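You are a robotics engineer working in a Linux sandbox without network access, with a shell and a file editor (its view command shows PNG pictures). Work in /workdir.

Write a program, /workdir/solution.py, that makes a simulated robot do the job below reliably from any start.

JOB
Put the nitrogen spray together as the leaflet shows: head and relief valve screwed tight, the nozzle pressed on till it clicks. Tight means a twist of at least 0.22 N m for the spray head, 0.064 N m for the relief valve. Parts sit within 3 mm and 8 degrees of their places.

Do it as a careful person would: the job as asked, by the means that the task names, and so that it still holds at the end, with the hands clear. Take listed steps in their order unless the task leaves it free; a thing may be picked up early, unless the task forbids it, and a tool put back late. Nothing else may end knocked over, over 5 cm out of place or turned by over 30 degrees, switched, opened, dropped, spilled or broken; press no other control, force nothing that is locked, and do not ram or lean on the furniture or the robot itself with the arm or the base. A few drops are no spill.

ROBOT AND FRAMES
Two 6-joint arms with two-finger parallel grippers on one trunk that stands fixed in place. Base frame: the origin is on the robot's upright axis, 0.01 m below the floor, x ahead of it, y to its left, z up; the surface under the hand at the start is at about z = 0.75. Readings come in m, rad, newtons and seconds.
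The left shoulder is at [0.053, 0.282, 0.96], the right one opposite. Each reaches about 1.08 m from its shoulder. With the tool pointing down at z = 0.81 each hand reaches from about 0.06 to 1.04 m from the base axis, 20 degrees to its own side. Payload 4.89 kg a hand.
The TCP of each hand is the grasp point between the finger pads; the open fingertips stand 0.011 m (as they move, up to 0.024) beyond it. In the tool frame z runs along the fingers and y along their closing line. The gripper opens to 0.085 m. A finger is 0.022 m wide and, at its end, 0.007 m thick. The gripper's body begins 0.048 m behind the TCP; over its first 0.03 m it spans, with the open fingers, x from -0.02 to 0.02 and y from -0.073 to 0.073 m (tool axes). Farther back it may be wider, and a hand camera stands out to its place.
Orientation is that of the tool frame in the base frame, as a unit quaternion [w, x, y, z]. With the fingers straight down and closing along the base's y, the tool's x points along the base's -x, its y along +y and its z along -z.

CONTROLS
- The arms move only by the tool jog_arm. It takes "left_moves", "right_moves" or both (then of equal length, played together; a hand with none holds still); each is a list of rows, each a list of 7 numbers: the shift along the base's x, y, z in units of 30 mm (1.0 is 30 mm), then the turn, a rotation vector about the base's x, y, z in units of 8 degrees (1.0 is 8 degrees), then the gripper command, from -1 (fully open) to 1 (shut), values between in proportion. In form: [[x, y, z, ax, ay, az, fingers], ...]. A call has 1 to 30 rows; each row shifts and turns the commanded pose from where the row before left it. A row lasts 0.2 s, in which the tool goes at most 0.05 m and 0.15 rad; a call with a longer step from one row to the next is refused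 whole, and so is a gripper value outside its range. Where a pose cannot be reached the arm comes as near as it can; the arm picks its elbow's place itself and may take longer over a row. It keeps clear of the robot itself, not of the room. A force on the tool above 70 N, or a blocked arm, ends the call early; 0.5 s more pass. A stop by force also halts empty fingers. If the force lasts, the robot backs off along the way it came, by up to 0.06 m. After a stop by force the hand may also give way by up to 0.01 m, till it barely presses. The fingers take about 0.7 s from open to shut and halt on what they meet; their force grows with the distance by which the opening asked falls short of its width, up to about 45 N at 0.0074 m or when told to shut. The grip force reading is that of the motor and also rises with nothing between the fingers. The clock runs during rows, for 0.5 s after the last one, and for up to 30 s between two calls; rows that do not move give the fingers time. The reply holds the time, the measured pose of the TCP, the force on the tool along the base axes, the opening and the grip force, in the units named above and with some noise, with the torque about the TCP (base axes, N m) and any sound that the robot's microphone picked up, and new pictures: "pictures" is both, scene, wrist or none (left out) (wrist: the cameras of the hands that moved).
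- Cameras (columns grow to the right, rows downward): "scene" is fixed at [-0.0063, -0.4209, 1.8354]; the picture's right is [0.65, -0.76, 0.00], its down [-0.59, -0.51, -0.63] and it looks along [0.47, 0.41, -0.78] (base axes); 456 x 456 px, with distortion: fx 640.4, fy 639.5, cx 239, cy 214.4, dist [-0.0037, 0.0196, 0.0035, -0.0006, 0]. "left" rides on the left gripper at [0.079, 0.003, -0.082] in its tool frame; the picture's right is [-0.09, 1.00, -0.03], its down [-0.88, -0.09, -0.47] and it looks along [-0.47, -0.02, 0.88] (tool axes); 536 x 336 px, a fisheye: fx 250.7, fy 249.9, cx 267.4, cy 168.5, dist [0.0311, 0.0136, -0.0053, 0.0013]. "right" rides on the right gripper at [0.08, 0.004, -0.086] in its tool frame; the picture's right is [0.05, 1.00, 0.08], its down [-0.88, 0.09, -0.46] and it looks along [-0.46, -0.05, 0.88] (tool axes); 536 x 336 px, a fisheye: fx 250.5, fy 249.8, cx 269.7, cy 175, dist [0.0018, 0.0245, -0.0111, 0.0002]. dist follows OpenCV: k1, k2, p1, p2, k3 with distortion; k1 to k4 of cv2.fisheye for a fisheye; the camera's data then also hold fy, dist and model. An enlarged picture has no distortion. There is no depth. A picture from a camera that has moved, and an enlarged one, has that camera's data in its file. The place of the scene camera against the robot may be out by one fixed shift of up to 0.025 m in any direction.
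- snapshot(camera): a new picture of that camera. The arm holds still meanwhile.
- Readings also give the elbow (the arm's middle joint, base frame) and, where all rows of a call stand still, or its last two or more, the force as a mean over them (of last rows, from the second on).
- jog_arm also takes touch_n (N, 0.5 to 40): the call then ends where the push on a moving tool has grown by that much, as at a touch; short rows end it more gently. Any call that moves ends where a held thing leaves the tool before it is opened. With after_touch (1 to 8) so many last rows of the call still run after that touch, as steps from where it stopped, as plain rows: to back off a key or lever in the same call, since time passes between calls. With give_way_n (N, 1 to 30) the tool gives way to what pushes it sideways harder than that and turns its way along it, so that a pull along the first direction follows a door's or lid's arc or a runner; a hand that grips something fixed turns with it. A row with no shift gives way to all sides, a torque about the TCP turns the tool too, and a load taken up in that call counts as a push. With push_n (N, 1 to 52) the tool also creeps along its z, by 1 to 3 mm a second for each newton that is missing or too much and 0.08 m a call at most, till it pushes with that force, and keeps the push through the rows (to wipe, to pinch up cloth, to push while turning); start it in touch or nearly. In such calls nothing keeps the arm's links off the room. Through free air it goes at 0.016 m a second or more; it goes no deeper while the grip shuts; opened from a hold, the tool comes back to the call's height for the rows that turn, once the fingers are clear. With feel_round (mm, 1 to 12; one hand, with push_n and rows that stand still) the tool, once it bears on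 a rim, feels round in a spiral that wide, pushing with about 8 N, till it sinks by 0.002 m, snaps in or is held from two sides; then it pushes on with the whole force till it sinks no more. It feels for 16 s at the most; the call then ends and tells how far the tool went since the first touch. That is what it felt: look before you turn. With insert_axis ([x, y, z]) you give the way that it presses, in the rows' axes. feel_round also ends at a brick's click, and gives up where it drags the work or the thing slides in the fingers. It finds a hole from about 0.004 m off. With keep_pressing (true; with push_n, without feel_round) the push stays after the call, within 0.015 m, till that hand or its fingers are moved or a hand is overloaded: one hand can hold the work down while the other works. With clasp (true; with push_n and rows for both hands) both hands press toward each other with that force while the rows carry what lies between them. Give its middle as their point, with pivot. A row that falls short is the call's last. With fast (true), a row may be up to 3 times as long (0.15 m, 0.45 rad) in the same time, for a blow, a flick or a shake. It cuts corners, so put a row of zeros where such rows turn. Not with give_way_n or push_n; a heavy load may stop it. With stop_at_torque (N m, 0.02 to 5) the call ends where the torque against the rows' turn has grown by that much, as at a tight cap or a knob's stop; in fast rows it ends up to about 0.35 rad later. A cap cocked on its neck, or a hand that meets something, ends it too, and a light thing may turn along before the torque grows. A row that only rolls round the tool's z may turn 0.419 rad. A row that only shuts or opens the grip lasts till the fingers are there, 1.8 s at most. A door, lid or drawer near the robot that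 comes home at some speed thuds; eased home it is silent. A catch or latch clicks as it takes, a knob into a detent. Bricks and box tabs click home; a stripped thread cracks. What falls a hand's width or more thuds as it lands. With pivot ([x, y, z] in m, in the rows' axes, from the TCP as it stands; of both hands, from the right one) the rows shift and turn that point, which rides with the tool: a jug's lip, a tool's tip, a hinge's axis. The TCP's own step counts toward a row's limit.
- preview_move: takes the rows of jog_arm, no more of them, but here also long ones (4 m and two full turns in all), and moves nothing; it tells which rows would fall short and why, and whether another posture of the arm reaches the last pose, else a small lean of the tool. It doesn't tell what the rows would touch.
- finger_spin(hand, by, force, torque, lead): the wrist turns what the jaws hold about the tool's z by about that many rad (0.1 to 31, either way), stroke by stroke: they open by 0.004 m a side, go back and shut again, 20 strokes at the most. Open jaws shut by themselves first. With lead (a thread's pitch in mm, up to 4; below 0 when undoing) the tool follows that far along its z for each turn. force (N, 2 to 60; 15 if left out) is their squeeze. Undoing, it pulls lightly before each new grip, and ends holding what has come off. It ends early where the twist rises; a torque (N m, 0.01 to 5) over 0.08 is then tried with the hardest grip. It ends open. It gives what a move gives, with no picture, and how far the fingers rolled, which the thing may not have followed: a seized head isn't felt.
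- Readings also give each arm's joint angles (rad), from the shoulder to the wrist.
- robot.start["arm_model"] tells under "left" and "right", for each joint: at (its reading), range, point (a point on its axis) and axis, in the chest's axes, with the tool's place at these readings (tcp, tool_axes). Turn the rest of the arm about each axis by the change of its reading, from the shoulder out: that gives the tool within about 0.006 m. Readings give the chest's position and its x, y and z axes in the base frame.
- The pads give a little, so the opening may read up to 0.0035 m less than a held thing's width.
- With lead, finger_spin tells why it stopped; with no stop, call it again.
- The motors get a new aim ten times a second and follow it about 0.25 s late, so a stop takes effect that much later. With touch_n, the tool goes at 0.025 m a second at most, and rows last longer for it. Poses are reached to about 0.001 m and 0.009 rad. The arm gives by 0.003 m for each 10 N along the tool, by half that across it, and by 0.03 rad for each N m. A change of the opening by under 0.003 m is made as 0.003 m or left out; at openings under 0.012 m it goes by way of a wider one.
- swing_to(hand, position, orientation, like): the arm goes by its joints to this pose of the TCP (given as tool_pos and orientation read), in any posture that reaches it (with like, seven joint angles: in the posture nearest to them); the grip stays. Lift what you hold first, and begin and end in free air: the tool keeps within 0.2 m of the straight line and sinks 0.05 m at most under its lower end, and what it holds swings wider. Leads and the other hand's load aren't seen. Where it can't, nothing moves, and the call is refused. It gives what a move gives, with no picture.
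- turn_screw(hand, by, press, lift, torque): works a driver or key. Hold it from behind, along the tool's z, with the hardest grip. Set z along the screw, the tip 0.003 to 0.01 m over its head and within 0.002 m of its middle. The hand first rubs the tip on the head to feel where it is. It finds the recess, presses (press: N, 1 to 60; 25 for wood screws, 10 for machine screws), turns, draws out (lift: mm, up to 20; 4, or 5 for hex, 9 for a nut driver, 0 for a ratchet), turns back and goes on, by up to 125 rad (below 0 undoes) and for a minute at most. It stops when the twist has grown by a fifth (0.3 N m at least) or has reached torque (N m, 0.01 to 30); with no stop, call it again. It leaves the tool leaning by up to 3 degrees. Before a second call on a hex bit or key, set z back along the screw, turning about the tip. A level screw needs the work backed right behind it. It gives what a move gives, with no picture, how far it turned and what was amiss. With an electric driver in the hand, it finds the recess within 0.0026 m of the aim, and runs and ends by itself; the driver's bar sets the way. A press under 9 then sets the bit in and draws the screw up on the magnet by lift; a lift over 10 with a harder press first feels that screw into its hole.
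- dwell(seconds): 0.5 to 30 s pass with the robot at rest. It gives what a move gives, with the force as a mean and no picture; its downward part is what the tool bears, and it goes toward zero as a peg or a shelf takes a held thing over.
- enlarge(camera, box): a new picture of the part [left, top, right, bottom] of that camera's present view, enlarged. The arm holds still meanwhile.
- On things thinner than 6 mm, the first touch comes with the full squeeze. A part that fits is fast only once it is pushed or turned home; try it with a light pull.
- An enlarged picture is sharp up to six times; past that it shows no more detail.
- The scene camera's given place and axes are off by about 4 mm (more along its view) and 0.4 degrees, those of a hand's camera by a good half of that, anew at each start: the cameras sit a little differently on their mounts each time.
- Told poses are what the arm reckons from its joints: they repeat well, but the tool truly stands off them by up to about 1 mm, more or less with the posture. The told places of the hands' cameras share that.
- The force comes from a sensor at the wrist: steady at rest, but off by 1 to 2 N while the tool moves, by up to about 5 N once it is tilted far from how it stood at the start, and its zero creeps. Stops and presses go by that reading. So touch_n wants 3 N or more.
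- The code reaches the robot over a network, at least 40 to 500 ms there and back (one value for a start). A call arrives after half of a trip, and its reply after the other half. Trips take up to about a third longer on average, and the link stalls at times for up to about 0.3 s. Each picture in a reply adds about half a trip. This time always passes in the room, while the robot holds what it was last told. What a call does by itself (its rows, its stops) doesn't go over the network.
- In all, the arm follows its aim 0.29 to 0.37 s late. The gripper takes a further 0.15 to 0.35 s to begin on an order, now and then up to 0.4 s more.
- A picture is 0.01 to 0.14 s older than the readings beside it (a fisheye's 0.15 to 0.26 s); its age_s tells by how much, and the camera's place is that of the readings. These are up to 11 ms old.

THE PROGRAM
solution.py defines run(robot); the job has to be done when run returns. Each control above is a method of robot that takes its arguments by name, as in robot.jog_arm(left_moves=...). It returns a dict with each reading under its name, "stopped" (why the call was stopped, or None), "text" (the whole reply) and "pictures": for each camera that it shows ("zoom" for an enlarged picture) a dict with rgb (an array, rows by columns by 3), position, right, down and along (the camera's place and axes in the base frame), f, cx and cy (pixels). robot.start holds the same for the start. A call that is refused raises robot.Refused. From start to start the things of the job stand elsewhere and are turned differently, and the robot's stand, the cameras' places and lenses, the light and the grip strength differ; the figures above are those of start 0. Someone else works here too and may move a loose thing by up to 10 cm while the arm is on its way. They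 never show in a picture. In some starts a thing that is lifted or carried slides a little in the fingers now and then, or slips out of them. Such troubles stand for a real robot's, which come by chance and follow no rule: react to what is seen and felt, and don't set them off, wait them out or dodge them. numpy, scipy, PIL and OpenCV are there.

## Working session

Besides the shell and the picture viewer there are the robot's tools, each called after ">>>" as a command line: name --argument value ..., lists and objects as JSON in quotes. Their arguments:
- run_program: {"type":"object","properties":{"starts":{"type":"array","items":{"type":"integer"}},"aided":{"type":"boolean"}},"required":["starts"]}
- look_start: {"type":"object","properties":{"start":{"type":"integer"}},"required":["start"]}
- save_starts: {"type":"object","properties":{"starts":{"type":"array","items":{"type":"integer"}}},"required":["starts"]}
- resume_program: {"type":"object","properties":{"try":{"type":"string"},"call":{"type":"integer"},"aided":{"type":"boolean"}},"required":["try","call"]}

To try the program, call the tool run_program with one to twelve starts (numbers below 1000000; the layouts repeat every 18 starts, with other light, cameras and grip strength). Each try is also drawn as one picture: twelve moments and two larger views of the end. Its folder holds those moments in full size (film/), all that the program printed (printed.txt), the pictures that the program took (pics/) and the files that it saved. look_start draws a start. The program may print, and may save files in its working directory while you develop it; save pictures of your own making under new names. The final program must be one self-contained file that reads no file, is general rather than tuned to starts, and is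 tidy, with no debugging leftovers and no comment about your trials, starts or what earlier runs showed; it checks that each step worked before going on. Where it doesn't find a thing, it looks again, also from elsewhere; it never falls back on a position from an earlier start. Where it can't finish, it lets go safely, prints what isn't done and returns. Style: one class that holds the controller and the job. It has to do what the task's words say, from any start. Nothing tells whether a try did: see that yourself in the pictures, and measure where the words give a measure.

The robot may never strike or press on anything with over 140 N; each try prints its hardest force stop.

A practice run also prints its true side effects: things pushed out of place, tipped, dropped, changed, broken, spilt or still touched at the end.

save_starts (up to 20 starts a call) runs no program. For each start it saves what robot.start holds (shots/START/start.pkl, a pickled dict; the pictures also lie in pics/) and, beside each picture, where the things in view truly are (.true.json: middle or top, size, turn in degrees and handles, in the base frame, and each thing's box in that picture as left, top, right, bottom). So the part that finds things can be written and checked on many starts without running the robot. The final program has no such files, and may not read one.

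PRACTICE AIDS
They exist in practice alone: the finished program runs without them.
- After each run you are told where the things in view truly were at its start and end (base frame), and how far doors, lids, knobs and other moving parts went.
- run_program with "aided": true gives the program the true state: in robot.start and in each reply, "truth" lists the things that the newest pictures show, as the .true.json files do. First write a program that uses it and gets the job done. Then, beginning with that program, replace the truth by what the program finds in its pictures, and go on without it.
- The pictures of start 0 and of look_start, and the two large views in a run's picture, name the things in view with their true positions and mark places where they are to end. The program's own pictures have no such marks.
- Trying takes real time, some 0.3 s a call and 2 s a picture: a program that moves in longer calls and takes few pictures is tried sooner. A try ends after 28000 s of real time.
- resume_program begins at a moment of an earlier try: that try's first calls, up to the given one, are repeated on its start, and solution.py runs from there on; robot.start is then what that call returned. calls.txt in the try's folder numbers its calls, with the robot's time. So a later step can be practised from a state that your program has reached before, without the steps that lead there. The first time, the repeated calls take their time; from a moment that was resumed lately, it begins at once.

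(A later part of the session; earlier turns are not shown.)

View /workdir/view/a.png

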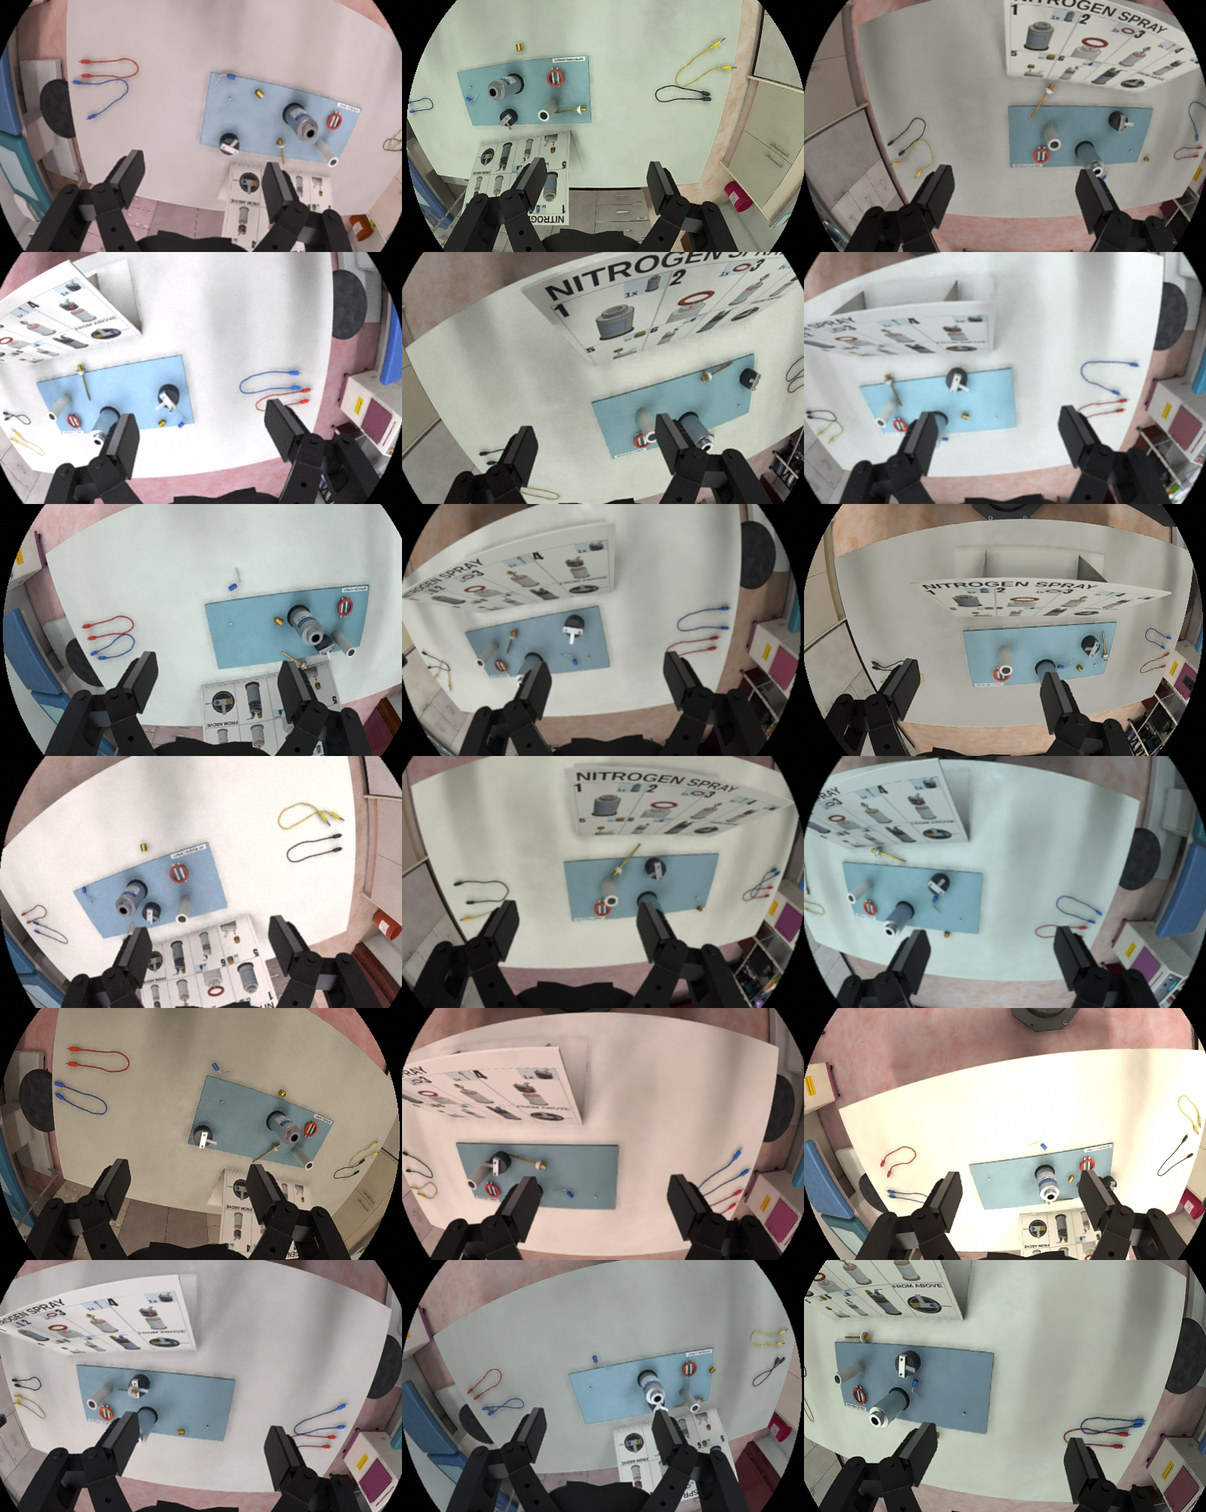

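```bash
cd /workdir; cat > dev/p0.py <<'E'
"""Assembles the nitrogen spray: sealing ring, dip tube, head, relief valve, nozzle."""

import heapq
import itertools
from types import SimpleNamespace as Record

import cv2
import numpy as np
from numpy import pi, radians
from numpy.linalg import inv
from scipy import ndimage
from scipy.optimize import least_squares
from scipy.spatial.transform import Rotation

X, Y, Z = np.eye(3)
HANDS = ("left", "right")
OTHER = {"left": "right", "right": "left"}
WIDE_OPEN = 0.085


def norm(v):
    return np.linalg.norm(v, axis=-1)


def unit(v):
    return v / np.maximum(norm(v), 1e-12)[..., None]


def dot(a, b):
    return (a * b).sum(axis=-1)


def heading(angle):
    return np.stack([np.cos(angle), np.sin(angle), np.zeros_like(angle, float)], axis=-1)


def bearing(v):
    return np.arctan2(v[..., 1], v[..., 0])


def wrap(angle):
    return (angle + pi) % (2 * pi) - pi


def turned(vector):
    return Rotation.from_rotvec(vector).as_matrix()


def turn_between(a, b):
    """Rotation vector, in base axes, that takes pose a to pose b."""
    return Rotation.from_matrix(b[..., :3, :3] @ np.swapaxes(a[..., :3, :3], -1, -2)).as_rotvec()


def pose_of(place=np.zeros(3), axes=np.eye(3)):
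    """4 x 4 pose, or a stack of them."""
    place = np.asarray(place, float)
    pose = np.zeros(np.broadcast_shapes(place.shape[:-1], axes.shape[:-2]) + (4, 4))
    pose[..., :3, :3], pose[..., :3, 3], pose[..., 3, 3] = axes, place, 1
    return pose


def axes_of(z, x):
    """Axes with the given z, and x as near to the given x as may be."""
    z, x = np.broadcast_arrays(unit(z), x)
    y = unit(np.cross(z, x))
    return np.stack([np.cross(y, z), y, z], axis=-1)


def shifted(pose, shift):
    return pose_of(pose[..., :3, 3] + shift, pose[..., :3, :3])


def spun(pose, angle):
    """The pose turned about its own z."""
    return pose @ pose_of(axes=turned(np.multiply.outer(angle, Z)))


def placed(pose, points):
    return points @ np.swapaxes(pose[..., :3, :3], -1, -2) + pose[..., None, :3, 3]


def finger_length(opening):
    """How far the fingertips stand beyond the TCP."""
    return np.interp(opening, [0, 0.008, 0.02, 0.04, 0.06, 0.085],
                     [0.0238, 0.0242, 0.0239, 0.0223, 0.0187, 0.0106])


def hand_spheres(opening):
    """Gripper and camera as rows of x, y, z, radius in the tool frame; pads first."""
    half, tip = opening / 2, finger_length(opening)
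    swing = np.interp(opening, [0, WIDE_OPEN], [0.68, -0.12])
    knuckle = np.array([0.0306 + 0.0317 * np.cos(swing), -0.084 + 0.0317 * np.sin(swing)])
    outer, inner = np.array([half + 0.0253, tip - 0.051]), np.array([half + 0.0078, tip - 0.045])
    quarter = [(x, half + 0.0035, tip - back, 0.0037) for x in (0.0025, 0.0078) for back in (0.0035, 0.010)]
    quarter += [(0.006, half + r, tip - back, r) for back, r in ((0.018, 0.0055), (0.029, 0.0065))]
    quarter += [(0.006, *p, 0.008) for p in np.linspace(outer, knuckle, 4)]
    quarter += [(0.012, *p, 0.008) for p in np.linspace(inner, (0.0127, -0.077), 4)[:3]]
    spheres = [(i * x, j * y, z, r) for x, y, z, r in quarter for i in (1, -1) for j in (1, -1)]
    spheres += [(0, y, -0.085, 0.029) for y in (0.017, -0.017)]
    spheres += [(0, 0, -0.104, 0.042), (0, 0, -0.13, 0.043), (-0.036, 0, -0.125, 0.02)]
    spheres += [(0.055, 0, -0.112, 0.017), (0.086, 0, -0.098, 0.03)]
    return np.array(spheres)


def cylinder_gap(points, start, end, radius):
    """Signed distance of points from a flat-ended cylinder."""
    axis, off = unit(end - start), points - (start + end) / 2
    along = off @ axis
    out = np.sqrt(np.maximum(dot(off, off) - along ** 2, 0)) - radius
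    along = np.abs(along) - norm(end - start) / 2
    return np.hypot(np.maximum(out, 0), np.maximum(along, 0)) + np.minimum(np.maximum(out, along), 0)


E
cat > dev/p1.py <<'E'
class SprayAssembly:
    """Controls both arms and their cameras, and does the job."""

    def __init__(self, robot):
        self.robot = robot
        self.reading = dict(robot.start)
        self.random = np.random.default_rng(0)
        self.arms = {hand: self.measure_arm(hand) for hand in HANDS}
        self.floor = 0.77
        self.leaflet = None
        self.solids = {}

    # ---------------------------------------------------------------- arms

    def measure_arm(self, hand):
        model, picture = self.reading["arm_model"][hand], self.reading["pictures"][hand]
        base, shoulder, _, elbow, forearm_end, knuckle, _ = np.array(model["point"])
        across = np.array(model["axis"][1])
        tcp, along = np.array(model["tcp"]), np.array(model["tool_axes"][2])
        tool = self.tool(hand)
        camera = pose_of(picture["position"], np.array([picture[k] for k in ("right", "down", "along")]).T)
        return Record(
            base=base + self.reading["chest position"], offset=(knuckle - base) @ across,
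            upper=norm(np.cross(elbow - shoulder, across)), fore=norm(np.cross(forearm_end - elbow, across)),
            link=norm(np.cross(tcp - knuckle, along)), length=(tcp - knuckle) @ along,
            wrist=1, aim=tool, opening=WIDE_OPEN, load=np.zeros((0, 4)), lens=picture, mount=inv(tool) @ camera)

    def tool(self, hand):
        w, x, y, z = self.reading[f"{hand}_orientation"]
        return pose_of(self.reading[f"{hand}_tool_pos"], Rotation.from_quat([x, y, z, w]).as_matrix())

    def width(self, hand):
        return self.reading[f"{hand}_gripper_width"]

    def posture(self, hand, poses, wrist=None):
        """For a stack of tool poses: whether each is reached, its joints, and the arm as spheres."""
        arm = self.arms[hand]
        wrist, side = wrist or arm.wrist, np.sign(arm.offset)
        x, z = poses[:, :3, 0], poses[:, :3, 2]
        centre = poses[:, :3, 3] - arm.length * z
        off = centre - arm.base
        pan = bearing(off) - np.arcsin(np.clip(arm.offset / norm(off[:, :2]), -1, 1))
        ahead, inward = heading(pan), side * heading(pan + pi / 2)
        link = wrist * side * unit(np.cross(z, inward))
        knuckle = centre - arm.link * link
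        out, up = dot(knuckle - arm.base, ahead), knuckle[:, 2] - arm.base[2]
        fold = np.arccos(np.clip((out ** 2 + up ** 2 - arm.upper ** 2 - arm.fore ** 2)
                                 / (2 * arm.upper * arm.fore), -1, 1))
        lean = np.arctan2(out, up) - np.arctan2(arm.fore * np.sin(fold), arm.upper + arm.fore * np.cos(fold))
        nod = lean + fold + wrap(np.arctan2(link[:, 2], dot(link, ahead)) + pi / 4) - pi / 4
        bend = np.arccos(np.clip(dot(z, inward), -1, 1))
        roll = np.arctan2(dot(np.cross(x, link), z), -dot(x, link))
        joints = np.stack([side * pan, lean, 0 * pan, fold, nod, wrist * bend, side * roll], axis=-1)
        reached = (fold > 0.22) & (fold < 2.6) & (out > 0.15) & (np.sin(bend) > 0.25) & (abs(roll) < 2.98)

        elbow = arm.base + arm.upper * (np.sin(lean)[:, None] * ahead + np.cos(lean)[:, None] * Z)
        wide = abs(arm.offset) * inward
        links = [(arm.base + wide, elbow + wide, 0.066, 9), (elbow + 1.25 * wide, elbow, 0.078, 4),
                 (elbow, knuckle - wide, 0.056, 10), (knuckle - 1.2 * wide, knuckle, 0.054, 5),
                 (knuckle - 0.025 * link, centre, 0.054, 4), (centre - 0.025 * z, centre + 0.085 * z, 0.05, 4)]
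        points = np.concatenate([np.linspace(a, b, count, axis=1) for a, b, _, count in links], axis=1)
        radii = np.concatenate([[radius] * count for *_, radius, count in links])
        return reached, joints, points, radii

    def gap(self, points, ignore=()):
        """Distance of points from the things that stand on the table."""
        gap = np.full(points.shape[:-1], 1.0)
        if self.leaflet is not None:
            gap = (points @ self.leaflet[:, :3].T - self.leaflet[:, 3]).max(axis=-1)
        for name, cylinders in self.solids.items():
            for cylinder in cylinders if name not in ignore else ():
                gap = np.minimum(gap, cylinder_gap(points, *cylinder))
        return gap

    def clearance(self, hand, poses, opening=None, ignore=(), load=None, alone=False, wrist=None):
        """Free room round arm, hand and load at each pose; -1 where it is out of reach."""
        poses = poses.reshape(-1, 4, 4)
        reached, _, points, radii = self.posture(hand, poses, wrist)
        result = np.full(len(poses), -1.0)
        if not reached.any():
            return result
        own = hand_spheres(self.width(hand) if opening is None else opening)
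        spheres = np.vstack([self.arms[hand].load if load is None else load, own])
        may_touch_down = len(spheres) - len(own) + 24
        points = np.concatenate([placed(poses[reached], spheres[:, :3]), points[reached]], axis=1)
        radii = np.concatenate([spheres[:, 3], radii])
        height = points[..., 2] - self.floor
        height[:, :may_touch_down] += 0.02
        gap = np.minimum(self.gap(points, ignore), height)
        if not alone:
            pose, spheres = self.tool(OTHER[hand]), hand_spheres(self.width(OTHER[hand]))[16:]
            _, _, others, sizes = self.posture(OTHER[hand], pose[None])
            others, sizes = np.vstack([others[0], placed(pose, spheres[:, :3])]), np.append(sizes, spheres[:, 3])
            square = dot(points, points)[..., None] - 2 * points @ others.T + dot(others, others)
            gap = np.minimum(gap, (np.sqrt(np.abs(square)) - sizes).min(axis=-1))
        result[reached] = (gap - radii).min(axis=1)
        return result

    def line(self, hand, start, end, step=0.012):
        """Poses along a straight line, rolling the way round that the wrist allows."""
        a, b = start[:3, 2], end[:3, 2]
        swing = unit(np.cross(a, b)) * np.arctan2(norm(np.cross(a, b)), a @ b)
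        rest = (turned(swing) @ start[:3, :3]).T @ end[:3, :3]
        wrist = self.posture(hand, np.array([start, end]))[1][:, 6] * np.sign(self.arms[hand].offset)
        roll = wrist[1] - wrist[0] + wrap(bearing(rest[:, 0]) - wrist[1] + wrist[0])
        shift = end[:3, 3] - start[:3, 3]
        count = int(max(norm(shift), 0.3 * np.hypot(norm(swing), roll)) / step) + 1
        share = np.linspace(0, 1, count + 1)[:, None]
        return spun(pose_of(start[:3, 3] + share * shift, turned(share * swing) @ start[:3, :3]), share[:, 0] * roll)

    def route(self, hand, goal):
        """Corners of a free way to the goal, or None."""
        start, base = self.arms[hand].aim, self.arms[hand].base
        ends = np.array([start, goal])
        room = self.clearance(hand, ends)
        nodes = [start, goal]
        for end in ends:
            nodes += [shifted(end, -0.05 * end[:3, 2])]
            for lift, pull in ((0.04, 0), (0.09, 0), (0.15, 0), (0.22, 0), (0.09, 0.08), (0.2, 0.1), (0.3, 0.2)):
                place = end[:3, 3] + lift * Z + pull * unit(base - end[:3, 3])
                nodes += [pose_of(place, start[:3, :3]), pose_of(place, goal[:3, :3])]
        for _ in range(30):
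            place = ends[self.random.integers(2), :3, 3] + self.random.uniform([-0.25, -0.25, 0], [0.1, 0.25, 0.3])
            nodes += [pose_of(place, axes_of(-Z, heading(self.random.uniform(-pi, pi))))]
        nodes = np.array(nodes)
        nodes = np.concatenate([ends, nodes[2:][self.clearance(hand, nodes[2:]) > 0.016]])
        need = np.append(np.minimum(room - 0.002, 0.014), np.full(len(nodes) - 2, 0.014))
        cost = norm(nodes[:, None, :3, 3] - nodes[:, :3, 3]) + 0.03
        cost += 0.1 * np.array([norm(turn_between(node, nodes)) for node in nodes])
        queue, done = [(0, 0, [0])], set()
        while queue:
            _, spent, way = heapq.heappop(queue)
            if way[-1] in done:
                continue
            if len(way) > 1:
                poses = self.line(hand, nodes[way[-2]], nodes[way[-1]])
                least = max(min(need[way[-2:]]), -0.02)
                if any((self.clearance(hand, poses[first:-1:3]) < least).any() for first in (1, 2, 3)):
                    continue
            if way[-1] == 1:
                return nodes[way[1:]]
            done.add(way[-1])
            for k in set(range(len(nodes))) - done:
                further = spent + cost[way[-1], k]
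                heapq.heappush(queue, (further + cost[k, 1], further, way + [k]))
        return None

    def call(self, control, **arguments):
        reply = getattr(self.robot, control)(**arguments)
        self.reading.update(reply)
        return reply

    def follow(self, hand, poses, rest=1, **options):
        """Jogs through the poses; returns why the robot stopped early, if it did."""
        arm = self.arms[hand]
        poses = np.array([arm.aim, *poses, *[poses[-1]] * rest])
        rows = np.column_stack([np.diff(poses[:, :3, 3], axis=0) / 0.03,
                                turn_between(poses[:-1], poses[1:]) / radians(8),
                                np.full(len(poses) - 1, 1 - 2 * arm.opening / WIDE_OPEN)])
        for first in range(0, len(rows), 30):
            reply = self.call("jog_arm", **{f"{hand}_moves": rows[first:first + 30].tolist()}, **options)
            if reply["stopped"]:
                break
        now = self.tool(hand)
        on_track = norm(now[:3, 3] - poses[-1, :3, 3]) < 0.002 and norm(turn_between(now, poses[-1])) < 0.02
        arm.aim = poses[-1] if on_track and not reply["stopped"] else now
        return reply["stopped"]

    def move(self, hand, *corners, step=0.04, **options):
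        """Straight lines from corner to corner."""
        corners = [self.arms[hand].aim, *corners]
        poses = np.concatenate([self.line(hand, a, b, step) for a, b in zip(corners, corners[1:])])
        return self.follow(hand, poses[1:], **options)

    def travel(self, hand, goal):
        """Goes to the goal by a free way; tells whether it got there."""
        corners = self.route(hand, goal)
        return corners is not None and not self.move(hand, *corners)

    def grip(self, hand, opening):
        arm = self.arms[hand]
        arm.opening = float(np.clip(opening, 0, WIDE_OPEN))
        self.call("jog_arm", **{f"{hand}_moves": [[0, 0, 0, 0, 0, 0, 1 - 2 * arm.opening / WIDE_OPEN]]})
        return self.width(hand)

    def park(self, hand):
        side = np.sign(self.arms[hand].base[1])
        return self.travel(hand, pose_of([0.55, 0.55 * side, 1.12], axes_of(-Z, -X)))

E
cat > dev/p2a.py <<'E'
    def zoom(self, hand, point, size):
        """Enlarged picture of the hand's camera round a point, about size metres wide."""
        lens = self.arms[hand].lens
        ray = placed(inv(self.tool(hand) @ self.arms[hand].mount), point[None])[0]
        middle = [lens["cx"], lens["cy"]] + lens["f"] * unit(ray[:2]) * np.arctan2(norm(ray[:2]), ray[2])
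        limit = np.array(lens["rgb"].shape[1::-1])
        half = int(np.clip(lens["f"] * np.arctan(size / 2 / norm(ray)), 43, limit.min() / 2))
        left, top = np.clip(middle.astype(int) - half, 0, limit - 2 * half).tolist()
        reply = self.call("enlarge", camera=hand, box=[left, top, left + 2 * half, top + 2 * half])
        return self.view_of(hand, reply["pictures"]["zoom"])

    def viewpoints(self, hand, point, distance, ignore=()):
        """Tool poses from which the hand's camera has a free sight of the point, and the lines of sight."""
        arm = self.arms[hand]
        around = heading(np.arange(12) * pi / 6)
        sights = np.vstack([Z, *[np.cos(rise) * around + np.sin(rise) * Z for rise in radians([72, 55, 38])]])
        ray = point + np.linspace(0.03, distance, 20)[:, None, None] * sights
        sights = sights[self.gap(ray, ignore).min(axis=0) > 0.012]
        alongs = np.vstack([-Z, *[np.sin(tilt) * around[::2] - np.cos(tilt) * Z for tilt in radians([20, 38])]])
        axes = axes_of(alongs[:, None], around).reshape(-1, 3, 3)
        local = -sights @ axes
        inward = np.arctan2(-local[..., 0], local[..., 2])
        which, sight = np.nonzero((inward > radians(2)) & (inward < radians(21)) & (abs(local[..., 1]) < 0.42))
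        eyes = point + distance * sights[sight]
        poses = pose_of(eyes - axes[which] @ arm.mount[:3, 3], axes[which])
        reached = self.posture(hand, poses)[0]
        return poses[reached], sights[sight][reached]

    def effort(self, hand, poses):
        """A measure of how far the arm has to move to each pose."""
        joints = self.posture(hand, np.array([self.arms[hand].aim, *poses]))[1]
        return abs(joints[1:] - joints[0]) @ [0.5, 0.3, 0, 0.2, 0.15, 0.25, 0.25]

    def go_to_best(self, hand, poses, cost):
        """Travels to the cheapest of the poses that is free; returns its index, or None."""
        order, tries = np.argsort(cost)[:np.isfinite(cost).sum()], 0
        for first in range(0, len(order), 60):
            batch = order[first:first + 60]
            for index in batch[self.clearance(hand, poses[batch]) > 0.02][:2]:
                if self.travel(hand, poses[index]):
                    return index
                tries += 1
                if tries == 4:
                    return None
        return None

E
cat > dev/aid.py <<'E'

import pickle, time
np.set_printoptions(precision=4, suppress=True, linewidth=170)
class Aid(SprayAssembly):
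    def __init__(s,robot,start=None):
        if 'arm_model' not in robot.start:
            d=pickle.load(open(f'/workdir/shots/{start}/start.pkl','rb'))
            now=robot.start; fake=Record(start=d)
            super().__init__(fake); s.robot=robot; s.T={}; s.log=[]; s.tag=''
            s.call('dwell',seconds=.5)
            for h in HANDS:
                s.arms[h].aim=s.tool(h); s.arms[h].opening=0 if s.reading[h+'_finger_force']>10 else min(.085,s.width(h))
                s.arms[h].wrist=int(np.sign(s.reading[h+'_joint angles'][5]))
            for c in ('scene','left'): s.call('snapshot',camera=c)
        else:
            super().__init__(robot); s.T={}; s.log=[]; s.tag=''
        for t in robot.start.get('truth') or []: s.T[t['name']]=t
    def call(s,control,**a):
        r=super().call(control,**a)
        for t in r.get('truth') or []: s.T[t['name']]=t
        if r['stopped']: print('STOP',r['stopped'])
        ex=[l for l in r['text'].split('\n') if not l.startswith(('left','right','chest','time_s','taken')) and 'times; it has' not in l and l!=r['stopped']]
        if ex: print('TEXT',ex)
        return r
    def view_of(s,hand,pic):
        s.log.append(dict(tag=s.tag,hand=hand,pic=pic,tool={h:s.tool(h) for h in HANDS},width={h:s.width(h) for h in HANDS},T=dict(s.T)))
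        return pic
    def save(s): pickle.dump(s.log,open('log.pkl','wb'))
    def st(s,h,tag=''):
        r=s.reading; print(tag,'t',r['time_s'],s.tool(h)[:3,3],'yaw %.1f'%np.degrees(bearing(s.tool(h)[:3,0])),'err',(s.tool(h)-s.arms[h].aim)[:3,3]*1000,'F',r[h+'_contact_force'],'T',r[h+'_wrist_torque'],'w',r[h+'_gripper_width'],r[h+'_finger_force'])
    def c(s,n): return np.array(s.T[n]['centre'])
    def world(s):
        T=s.T; c=s.c('spray canister'); z0,z1=T['spray canister']['foot_top_z']; s.zb=z0; s.floor=z0-.008; s.sc=(z1-z0)/.121
        s.top=np.array([c[0],c[1],z1]); foot=np.array([c[0],c[1],z0])
        s.solids={'can':[(foot,s.top,.033)]}
        if not hasattr(s,'byaw'): s.byaw=radians(T['spray canister']['yaw']); s.foot0=foot
        bx,by=heading(s.byaw),heading(s.byaw+pi/2)
        t=s.foot0-.145*bx+.095*by; s.solids['holder']=[(t,t+.103*Z,.022)]
        if 'spray head' in T: h=s.c('spray head'); s.solids['head']=[(h-.028*Z,h+.028*Z,.04)]
        if 'nitrogen spray leaflet' in T:
            L=T['nitrogen spray leaflet']; a=radians(L['yaw']); o=np.array(L['centre']); w,d,hh=L['size']
        else: a=s.byaw; o=s.foot0+.30*by; w,d,hh=.62,.2,.265
        o[2]=s.floor; lx,ly=heading(a),heading(a+pi/2); n=unit(-ly+.5*Z)
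        s.leaflet=np.array([[*lx,lx@o+w/2],[*-lx,-lx@o+w/2],[*Z,o[2]+hh],[*ly,ly@o+d/2],[*n,n@(o-ly*d/2)]])
    def look(s,h,point,dist,size,seen=(),want=None,ignore=()):
        P,S=s.viewpoints(h,point,dist,ignore)
        if not len(P): print('no view'); return None
        cost=s.effort(h,P)
        for d in seen: cost=cost+np.where(S@d>np.cos(radians(30)),5,0)
        if want is not None: cost=cost+3*norm(S-unit(np.array(want,float)))
        i=s.go_to_best(h,P,cost)
        if i is None: print('no way'); return None
        s.zoom(h,point,size); return S[i]
    def scene(s,X_,size):
        p=s.scenecam=getattr(s,'scenecam',None) or s.call('snapshot',camera='scene')['pictures']['scene']
        v=np.array([p['right'],p['down'],p['along']])@(X_-p['position']); u=p['f']*v[:2]/v[2]+[p['cx'],p['cy']]; a=size/2/v[2]*p['f']
        u=np.clip(u,a,456-a)
        s.view_of('scene',s.call('enlarge',camera='scene',box=[int(u[0]-a),int(u[1]-a),int(u[0]+a),int(u[1]+a)])['pictures']['zoom'])
E
cat > dev/t1.py <<'E'
import pickle,time
for st in (0,1,8):
    d=pickle.load(open(f'shots/{st}/start.pkl','rb'))
    s=SprayAssembly(Record(start=d))
    for h in HANDS:
        a=s.arms[h]; print(a.base,a.offset,a.upper,a.fore,a.link,a.length)
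        print(s.posture(h,s.tool(h)[None])[1].round(3),d[h+'_joint angles'])
L=pickle.load(open('runs/005_start1/log.pkl','rb'))
for e in L[::4]:
    s.reading.update(e['state'])
    for h in HANDS: print(s.posture(h,s.tool(h)[None])[1].round(3),s.reading[h+'_joint angles'])
def draw(pic,pts,rad):
    im=pic['rgb'].copy(); im=cv2.resize(im,None,fx=1.5,fy=1.5); im=(255*(im/255)**.6).astype(np.uint8)
    v=(pts-pic['position'])@np.array([pic['right'],pic['down'],pic['along']]).T
    for p,r in zip(v,rad):
        if p[2]>.1: cv2.circle(im,tuple((1.5*(pic['f']*p[:2]/p[2]+[pic['cx'],pic['cy']])).astype(int)),int(1.5*r*pic['f']/p[2]),(0,255,0),1)
    return im
L=pickle.load(open('runs/004_start1/log.pkl','rb')); out=[]
for e in L:
    if e['cam']=='scene':
        s.reading.update(e['state']); sp=hand_spheres(s.width('left')); _,_,P,R=s.posture('left',s.tool('left')[None])
        out.append(draw(e['pic'],np.vstack([placed(s.tool('left'),sp[:,:3]),P[0]]),np.append(sp[:,3],R)))
d=pickle.load(open(f'shots/9/start.pkl','rb')); s.reading.update(d); sp=hand_spheres(.085)
out.append(draw(d['pictures']['scene'],placed(s.tool('left'),sp[:,:3]),sp[:,3]))
cv2.imwrite('view/a.png',np.vstack([np.hstack(out[:2]),np.hstack(out[2:])])[...,::-1])
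E
cat dev/p0.py dev/p1.py dev/p2a.py dev/t1.py > /tmp/t.py; python3 /tmp/t.py
```

```text
[0.0601 0.42   0.9599] -0.13399719999999998 0.4249922893010857 0.3920265559218028 0.10005816636691028 0.24209053
[[ 0.052  0.08  -0.     1.558  1.638  1.571  0.052]] [0.052, 0.08, 0.0, 1.557, 1.639, 1.571, 0.051]
[ 0.0601 -0.42    0.9599] 0.13403125999999999 0.42501615503903895 0.3920699362428576 0.09993119697598042 0.24208107000000004
[[0.173 0.    0.    1.572 1.574 1.571 0.173]] [0.173, 0.002, 0.0, 1.573, 1.574, 1.571, 0.173]
[0.0601 0.4203 0.96  ] -0.13402343999999997 0.42496364901751116 0.39195137217039977 0.10005164997420289 0.24202002
[[ 0.002  0.188 -0.     1.43   1.618  1.571  0.002]] [0.0, 0.188, 0.0, 1.431, 1.62, 1.571, 0.0]
[ 0.0601 -0.4197  0.96  ] 0.13399961999999999 0.42505582727317737 0.3919730527156749 0.10005310906537886 0.24208048
[[0.045 0.155 0.    1.636 1.791 1.571 0.045]] [0.045, 0.155, 0.0, 1.635, 1.791, 1.571, 0.045]
[0.0598 0.42   0.9601] -0.13397300000000004 0.4249510867288442 0.39198180164499574 0.1000237589805562 0.24205130000000002
[[-0.355 -0.027  0.     1.79   1.761  1.57  -0.355]] [-0.356, -0.028, 0.0, 1.792, 1.763, 1.569, -0.356]
[ 0.0598 -0.42    0.9601] 0.13402528000000002 0.42501788187376505 0.39200335629113625 0.10007603531852116 0.24206911
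[[0.538 0.165 0.    1.402 1.567 1.571 0.538]] [0.538, 0.166, 0.0, 1.401, 1.566, 1.571, 0.539]
[[ 1.000e-03  1.890e-01 -0.000e+00  1.429e+00  1.618e+00  1.571e+00
   1.000e-03]] [0.002, 0.188, 0.0, 1.431, 1.62, 1.571, 0.002]
[[-0.004  0.342 -0.     1.862  2.204  0.962 -1.573]] [-0.003, 0.342, 0.0, 1.861, 2.204, 0.962, -1.571]
[[ 0.241  0.617 -0.     1.817  2.428  1.571  0.287]] [0.241, 0.616, 0.0, 1.819, 2.431, 1.571, 0.288]
[[-0.006  0.342 -0.     1.866  2.21   0.956 -1.577]] [-0.005, 0.342, 0.0, 1.866, 2.21, 0.956, -1.574]
[[ 0.24   0.616 -0.     1.819  2.43   1.572  0.286]] [0.241, 0.616, 0.0, 1.82, 2.431, 1.571, 0.288]
[[-0.006  0.342 -0.     1.866  2.21   0.956 -1.577]] [-0.005, 0.342, 0.0, 1.866, 2.21, 0.956, -1.574]
[[ 0.442  0.626 -0.     1.485  2.11   1.575  2.01 ]] [0.442, 0.625, 0.0, 1.487, 2.112, 1.574, 2.011]
[[-0.006  0.342 -0.     1.866  2.209  0.956 -1.577]] [-0.005, 0.342, 0.0, 1.866, 2.21, 0.956, -1.574]
```

View /workdir/view/a.png

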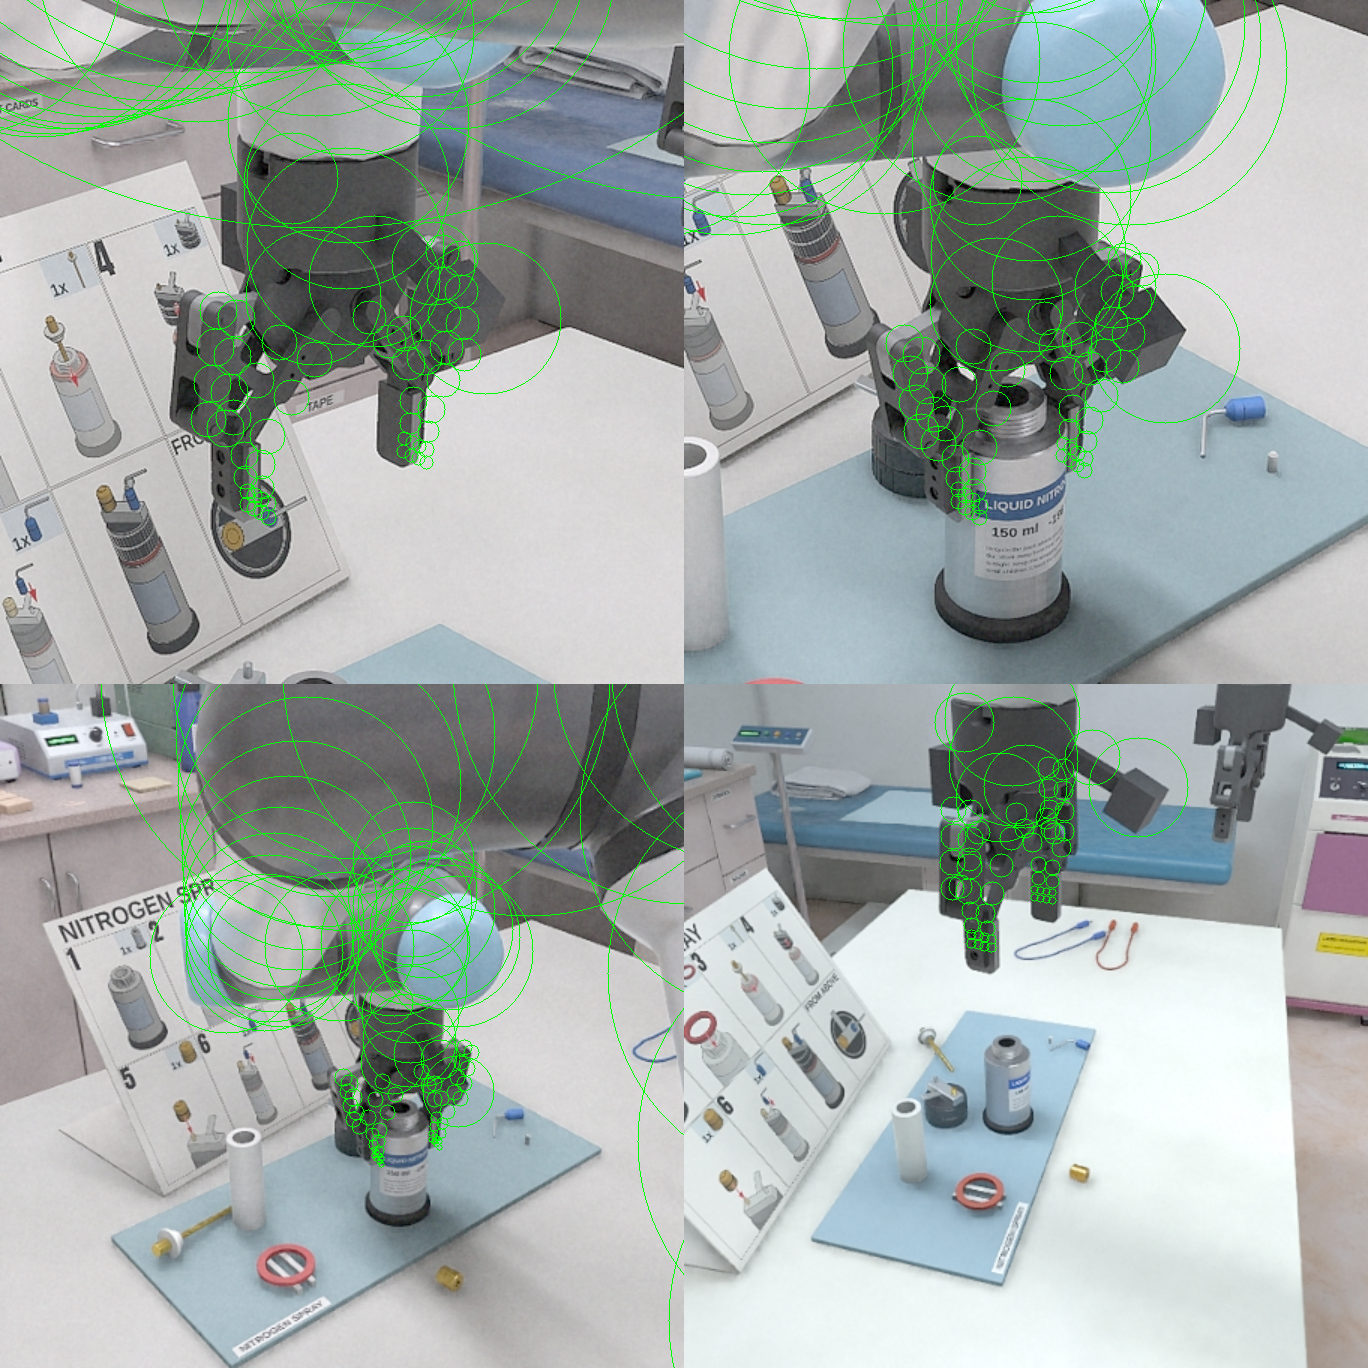

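```bash
cd /workdir; sed -i 's/(0.086, 0, -0.098, 0.03)\]/(0.085, 0, -0.096, 0.025)]/' dev/p0.py; cat > dev/e3.py <<'E'
def run(robot):
    s=Aid(robot); s.floor=1.02
    cy=s.c('sealing ring')[1]+(.14 if s.T.get('nitrogen spray leaflet',{'centre':[1]})['centre'][0]<.6 else -.14)
    t0=time.process_time()
    for h in HANDS:
        sd=1 if h=='left' else -1
        a=s.tool(h).copy(); a[2,3]=1.11; s.move(h,a)
    for h in HANDS:
        sd=1 if h=='left' else -1
        s.tag='survey'
        for x,y in ((.56,.17),(.64,.26),(.72,.17)):
            g=pose_of([x,cy+sd*y,1.1],axes_of(-Z,sd*Y))
            if not s.travel(h,g): print('no travel',h,x,y); continue
            s.view_of(h,s.call('snapshot',camera=h)['pictures'][h])
            s.zoom(h,np.array([.72,cy+sd*.1,.75]),.55)
    s.world()
    for h in HANDS:
        s.park(OTHER[h])
        s.tag='can'
        P,S=s.viewpoints(h,s.top,.17,('can',)); used=[]
        for k in range(5):
            cost=.3*s.effort(h,P)
            for u in used: cost=cost+(P[:,:3,:3]*u[:3,:3]).sum((1,2))+3*P[:,:3,2]@u[:3,2]
            i=s.go_to_best(h,P,cost)
            if i is None: print('no calib'); continue
            used.append(P[i]); s.zoom(h,s.top,.09); s.st(h,'calib')
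        for n,size in (('sealing ring',.09),('dip tube',.15),('spray head',.1),('relief valve',.07),('spray nozzle',.08)):
            c=s.c(n)
            if (c[1]>0)!=(h=='left'): continue
            s.tag=n; seen=[]
            for k in range(3):
                d=s.look(h,c,.22,size,seen,ignore=('head',) if n=='spray head' else ())
                if d is not None: seen.append(d)
    print('cpu',time.process_time()-t0)
    s.save()
E
cat dev/p0.py dev/p1.py dev/p2a.py dev/aid.py dev/e3.py > solution.py
```

```text
(no output)
```

>>> run_program --starts '[0,14,17]' --aided true

```text
start 0: the program ran to its end; ended at 91 s after 54 calls; force stops 0; side effects: none; picture: runs/006_start0/film.png
truly, at the start (base frame, m): sealing ring middle [0.613, 0.172, 0.768], turned -94.0 degrees; dip tube middle [0.736, 0.024, 0.765], turned -65.0 degrees; spray head middle [0.711, -0.143, 0.785], turned 67.0 degrees; relief valve middle [0.562, -0.084, 0.766], turned -128.0 degrees; spray nozzle middle [0.539, -0.177, 0.762], turned -11.0 degrees; spray canister middle [0.61, 0.028, 0.818], turned -95.0 degrees; nitrogen spray board middle [0.649, 0.025, 0.804], turned -95.0 degrees
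truly, at the end (base frame, m): sealing ring middle [0.613, 0.172, 0.768], turned -94.0 degrees; dip tube middle [0.736, 0.024, 0.765], turned -65.0 degrees; spray head middle [0.711, -0.143, 0.785], turned 67.0 degrees; relief valve middle [0.562, -0.084, 0.766], turned -128.0 degrees; spray nozzle middle [0.539, -0.177, 0.762], turned -11.0 degrees; spray canister middle [0.61, 0.028, 0.818], turned -95.0 degrees; nitrogen spray board middle [0.649, 0.025, 0.804], turned -95.0 degrees; red lead middle [0.518, -0.483, 0.753]; yellow plug middle [0.554, 0.649, 0.756], turned 34.0 degrees; yellow lead middle [0.64, 0.584, 0.756]; black lead middle [0.679, 0.562, 0.753]; yellow plug middle [0.592, 0.701, 0.756], turned 30.0 degrees; black plug middle [0.652, 0.672, 0.756], turned 179.0 degrees; black plug middle [0.696, 0.658, 0.756], turned -176.0 degrees; blue lead middle [0.59, -0.515, 0.753]
no travel left 0.56 0.17
no travel left 0.64 0.26
no travel left 0.72 0.17
no travel right 0.56 0.17
no travel right 0.64 0.26
no travel right 0.72 0.17
calib t 7.4 [0.6735 0.0944 0.9269] yaw 177.0 err [-0.0179 -0.0079 -0.3369] F [-0.5, -0.3, 1.5] T [0.09, -0.13, 0.03] w 0.085 0.1
calib t 13.8 [ 0.5588 -0.0095  0.9322] yaw -10.3 err [-1.5637  0.3093 -0.9992] F [-1.0, 0.8, -3.0] T [0.18, -0.21, -0.11] w 0.085 0.0
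calib t 17.2 [0.6012 0.0157 0.9885] yaw 17.1 err [-1.3572  0.3949 -1.1685] F [-0.4, -1.9, 1.3] T [0.24, -0.12, -0.07] w 0.085 0.0
calib t 23.6 [0.6166 0.0416 0.9888] yaw -163.1 err [-0.8428  0.9051 -0.8685] F [-1.2, 0.5, -2.0] T [0.14, -0.21, -0.15] w 0.085 0.0
calib t 27.2 [0.6449 0.0831 0.9253] yaw -120.2 err [ 0.356   1.068  -0.3102] F [0.4, -1.8, 1.7] T [0.27, -0.07, -0.14] w 0.085 0.0
calib t 49.7 [0.6172 0.033  0.9633] yaw -120.1 err [-0.4044  1.2289  0.6712] F [0.8, -0.2, -0.6] T [0.08, 0.08, 0.04] w 0.085 0.1
calib t 55.9 [0.5474 0.0646 0.9627] yaw 60.0 err [-0.515   0.7726 -0.2759] F [-0.8, -0.7, 0.1] T [0.01, -0.09, 0.0] w 0.085 0.0
calib t 59.1 [ 0.5747 -0.0234  0.9222] yaw 60.0 err [0.0061 0.3519 0.6239] F [1.8, 0.3, -0.2] T [0.05, 0.19, 0.15] w 0.085 0.1
calib t 65.4 [0.5745 0.1071 0.8961] yaw -130.1 err [0.6564 1.0398 0.0767] F [-1.2, -1.1, 0.6] T [0.13, -0.12, 0.14] w 0.085 0.0
calib t 68.9 [0.6066 0.0827 0.9681] yaw -89.9 err [0.4469 1.0386 0.209 ] F [0.2, -0.3, -1.5] T [-0.02, 0.15, -0.03] w 0.085 0.1
cpu 0.9322357579999999

start 14: the program ran to its end; ended at 117 s after 56 calls; force stops 0; side effects: cryo board is still touched; picture: runs/006_start14/film.png
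truly, at the start (base frame, m): sealing ring middle [0.747, 0.026, 0.76], turned -97.0 degrees; dip tube middle [0.886, -0.048, 0.759], turned -4.0 degrees; spray head middle [0.824, 0.126, 0.776], turned 2.0 degrees; relief valve middle [0.791, -0.021, 0.758], turned 157.0 degrees; spray nozzle middle [0.679, -0.138, 0.747], turned -44.0 degrees; spray canister middle [0.772, -0.11, 0.806], turned -81.0 degrees; yellow lead middle [0.55, 0.434, 0.745]; black plug middle [0.666, 0.46, 0.749], turned -135.0 degrees; black lead middle [0.775, 0.427, 0.745]
truly, at the end (base frame, m): sealing ring middle [0.747, 0.026, 0.759], turned -97.0 degrees; dip tube middle [0.889, -0.048, 0.759], turned -4.0 degrees; spray head middle [0.824, 0.126, 0.776], turned 2.0 degrees; relief valve middle [0.791, -0.022, 0.758], turned -124.0 degrees; spray nozzle middle [0.679, -0.138, 0.747], turned -44.0 degrees; spray canister middle [0.772, -0.11, 0.806], turned -81.0 degrees; nitrogen spray board middle [0.808, -0.104, 0.793], turned -81.0 degrees; nitrogen spray leaflet middle [1.045, 0.015, 0.867], turned -86.0 degrees; red lead middle [0.725, -0.601, 0.745]; yellow plug middle [0.597, 0.529, 0.749], turned -50.0 degrees; yellow plug middle [0.632, 0.52, 0.749], turned -31.0 degrees; blue lead middle [0.91, -0.608, 0.745]; yellow lead middle [0.55, 0.434, 0.745]; black plug middle [0.666, 0.46, 0.749], turned -135.0 degrees; black plug middle [0.747, 0.54, 0.749], turned 171.0 degrees; red plug middle [0.801, -0.681, 0.749], turned -131.0 degrees
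no travel left 0.56 0.17
no travel left 0.64 0.26
no travel left 0.72 0.17
no travel right 0.56 0.17
no travel right 0.64 0.26
no travel right 0.72 0.17
calib t 8.3 [ 0.8125 -0.0415  0.9315] yaw -177.2 err [-0.4821  0.4554 -0.5879] F [0.7, -0.5, -0.2] T [0.05, 0.07, -0.03] w 0.0851 0.1
calib t 14.5 [ 0.6909 -0.1158  0.9155] yaw 17.0 err [0. 0. 0.] F [-0.6, 1.8, 2.1] T [-0.41, 0.04, -0.1] w 0.0851 0.0
calib t 24.7 [ 0.7805 -0.0528  0.9195] yaw -49.6 err [0. 0. 0.] F [1.2, -1.4, -0.8] T [0.14, 0.14, -0.16] w 0.0851 0.0
calib t 31.2 [ 0.791  -0.1032  0.9743] yaw 137.1 err [ 0.0961 -1.022   0.42  ] F [-0.7, 1.1, 0.8] T [-0.16, -0.01, -0.08] w 0.0851 0.1
calib t 38.3 [ 0.7236 -0.0945  0.9607] yaw -30.1 err [0.4315 0.0318 0.9867] F [1.3, -1.3, -1.0] T [0.1, 0.17, -0.16] w 0.0851 0.0
calib t 61.2 [ 0.8034 -0.1327  0.944 ] yaw -153.0 err [-0.5559 -0.4765 -0.782 ] F [0.5, -0.8, 0.0] T [0.06, 0.06, 0.01] w 0.0851 0.0
calib t 67.3 [ 0.7224 -0.1191  0.9377] yaw 10.3 err [-0.4087  0.1772 -0.3377] F [-0.1, 0.1, -0.8] T [-0.05, -0.07, 0.1] w 0.0851 0.0
calib t 77.6 [ 0.7347 -0.1858  0.9139] yaw 76.9 err [0. 0. 0.] F [-1.2, -0.3, -0.1] T [0.03, -0.12, -0.16] w 0.0851 0.0
calib t 83.7 [ 0.7297 -0.0291  0.8773] yaw -130.3 err [ 0.18   -0.4271 -0.134 ] F [-0.4, -0.2, -0.6] T [-0.02, -0.08, 0.14] w 0.0851 0.1
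calib t 88.6 [ 0.7639 -0.0953  0.9728] yaw -16.8 err [0.9961 0.3346 0.5431] F [-1.0, 0.0, -0.7] T [0.06, -0.07, -0.17] w 0.0851 0.1
cpu 0.906222915

start 17: the program ran to its end; ended at 102 s after 56 calls; force stops 0; side effects: none; picture: runs/006_start17/film.png
truly, at the start (base frame, m): sealing ring middle [0.819, -0.188, 0.755], turned -96.0 degrees; dip tube middle [0.65, -0.173, 0.746], turned -44.0 degrees; spray head middle [0.71, 0.01, 0.772], turned -8.0 degrees; relief valve middle [0.915, 0.053, 0.746], turned -83.0 degrees; spray nozzle middle [0.781, 0.021, 0.749], turned 63.0 degrees; nitrogen spray leaflet middle [0.506, -0.07, 0.869], turned 87.0 degrees; spray canister middle [0.814, -0.043, 0.803], turned 88.0 degrees; nitrogen spray board middle [0.776, -0.042, 0.79], turned 88.0 degrees
truly, at the end (base frame, m): sealing ring middle [0.819, -0.188, 0.755], turned -96.0 degrees; dip tube middle [0.65, -0.173, 0.746], turned -44.0 degrees; spray head middle [0.71, 0.01, 0.772], turned -8.0 degrees; relief valve middle [0.915, 0.053, 0.746], turned -83.0 degrees; spray nozzle middle [0.781, 0.021, 0.749], turned 63.0 degrees; nitrogen spray leaflet middle [0.506, -0.07, 0.869], turned 87.0 degrees; nitrogen spray board middle [0.776, -0.042, 0.79], turned 88.0 degrees; spray canister middle [0.814, -0.043, 0.803], turned 88.0 degrees
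no travel left 0.56 0.17
no travel left 0.64 0.26
no travel left 0.72 0.17
no travel right 0.56 0.17
no travel right 0.64 0.26
no travel right 0.72 0.17
calib t 7.8 [0.8345 0.0059 0.9365] yaw 162.8 err [-0.9198  0.5501  0.4188] F [-2.1, 0.4, -0.1] T [-0.04, -0.25, 0.16] w 0.0853 0.1
calib t 13.9 [ 0.7427 -0.0271  0.9362] yaw -10.0 err [ 0.5279 -0.0658 -0.3695] F [1.6, -1.0, 0.3] T [0.05, 0.2, 0.19] w 0.0853 0.1
calib t 23.6 [0.7736 0.0276 0.9173] yaw -76.9 err [0. 0. 0.] F [-2.2, -0.3, 1.3] T [0.18, -0.33, 0.12] w 0.0853 0.0
calib t 31.6 [ 0.7243 -0.0964  0.8862] yaw 59.9 err [ 0.2868 -0.3426  0.9179] F [1.4, -1.0, 0.3] T [0.05, 0.2, 0.18] w 0.0853 0.1
calib t 38.6 [0.8519 0.0621 0.8621] yaw -163.1 err [0.3489 0.0926 1.4126] F [-2.1, 0.1, 1.5] T [0.16, -0.33, 0.14] w 0.0853 0.0
calib t 65.7 [ 0.7554 -0.0119  0.9466] yaw -119.9 err [ 0.19   -0.1482 -0.9016] F [1.0, -1.3, -1.7] T [0.32, -0.03, 0.14] w 0.0853 0.0
calib t 71.8 [ 0.7228 -0.0298  0.9191] yaw 50.0 err [-0.8417 -0.213   0.1265] F [-0.2, -1.4, 0.5] T [0.21, 0.0, 0.05] w 0.0853 0.0
calib t 75.0 [ 0.772  -0.1171  0.9186] yaw 77.2 err [-0.4269 -0.1866  1.1247] F [-0.2, 1.2, -3.1] T [0.12, 0.09, 0.02] w 0.0853 0.0
calib t 81.3 [0.7374 0.0446 0.8612] yaw -102.9 err [0. 0. 0.] F [1.0, -1.9, 0.1] T [0.2, 0.12, -0.04] w 0.0853 0.0
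calib t 87.5 [ 0.8527 -0.1525  0.8605] yaw 162.6 err [-0.1899 -0.1363  0.3644] F [0.5, 0.0, -3.2] T [0.27, 0.15, 0.03] w 0.0853 0.0
cpu 0.994896014
```

```bash
cd /workdir; ls -ld --time-style=full-iso runs/*/log.pkl
```

```text
-rw-r--r-- 1 agent agent  8476584 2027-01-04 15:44:38.524793746 +0000 runs/004_start1/log.pkl
-rw-r--r-- 1 agent agent 12332465 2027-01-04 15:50:42.144809083 +0000 runs/005_start1/log.pkl
-rw-r--r-- 1 agent agent 21618258 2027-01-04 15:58:19.232828362 +0000 runs/006_start0/log.pkl
-rw-r--r-- 1 agent agent 21613031 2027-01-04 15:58:39.896829233 +0000 runs/006_start14/log.pkl
-rw-r--r-- 1 agent agent 21606816 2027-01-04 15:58:29.704828803 +0000 runs/006_start17/log.pkl
```

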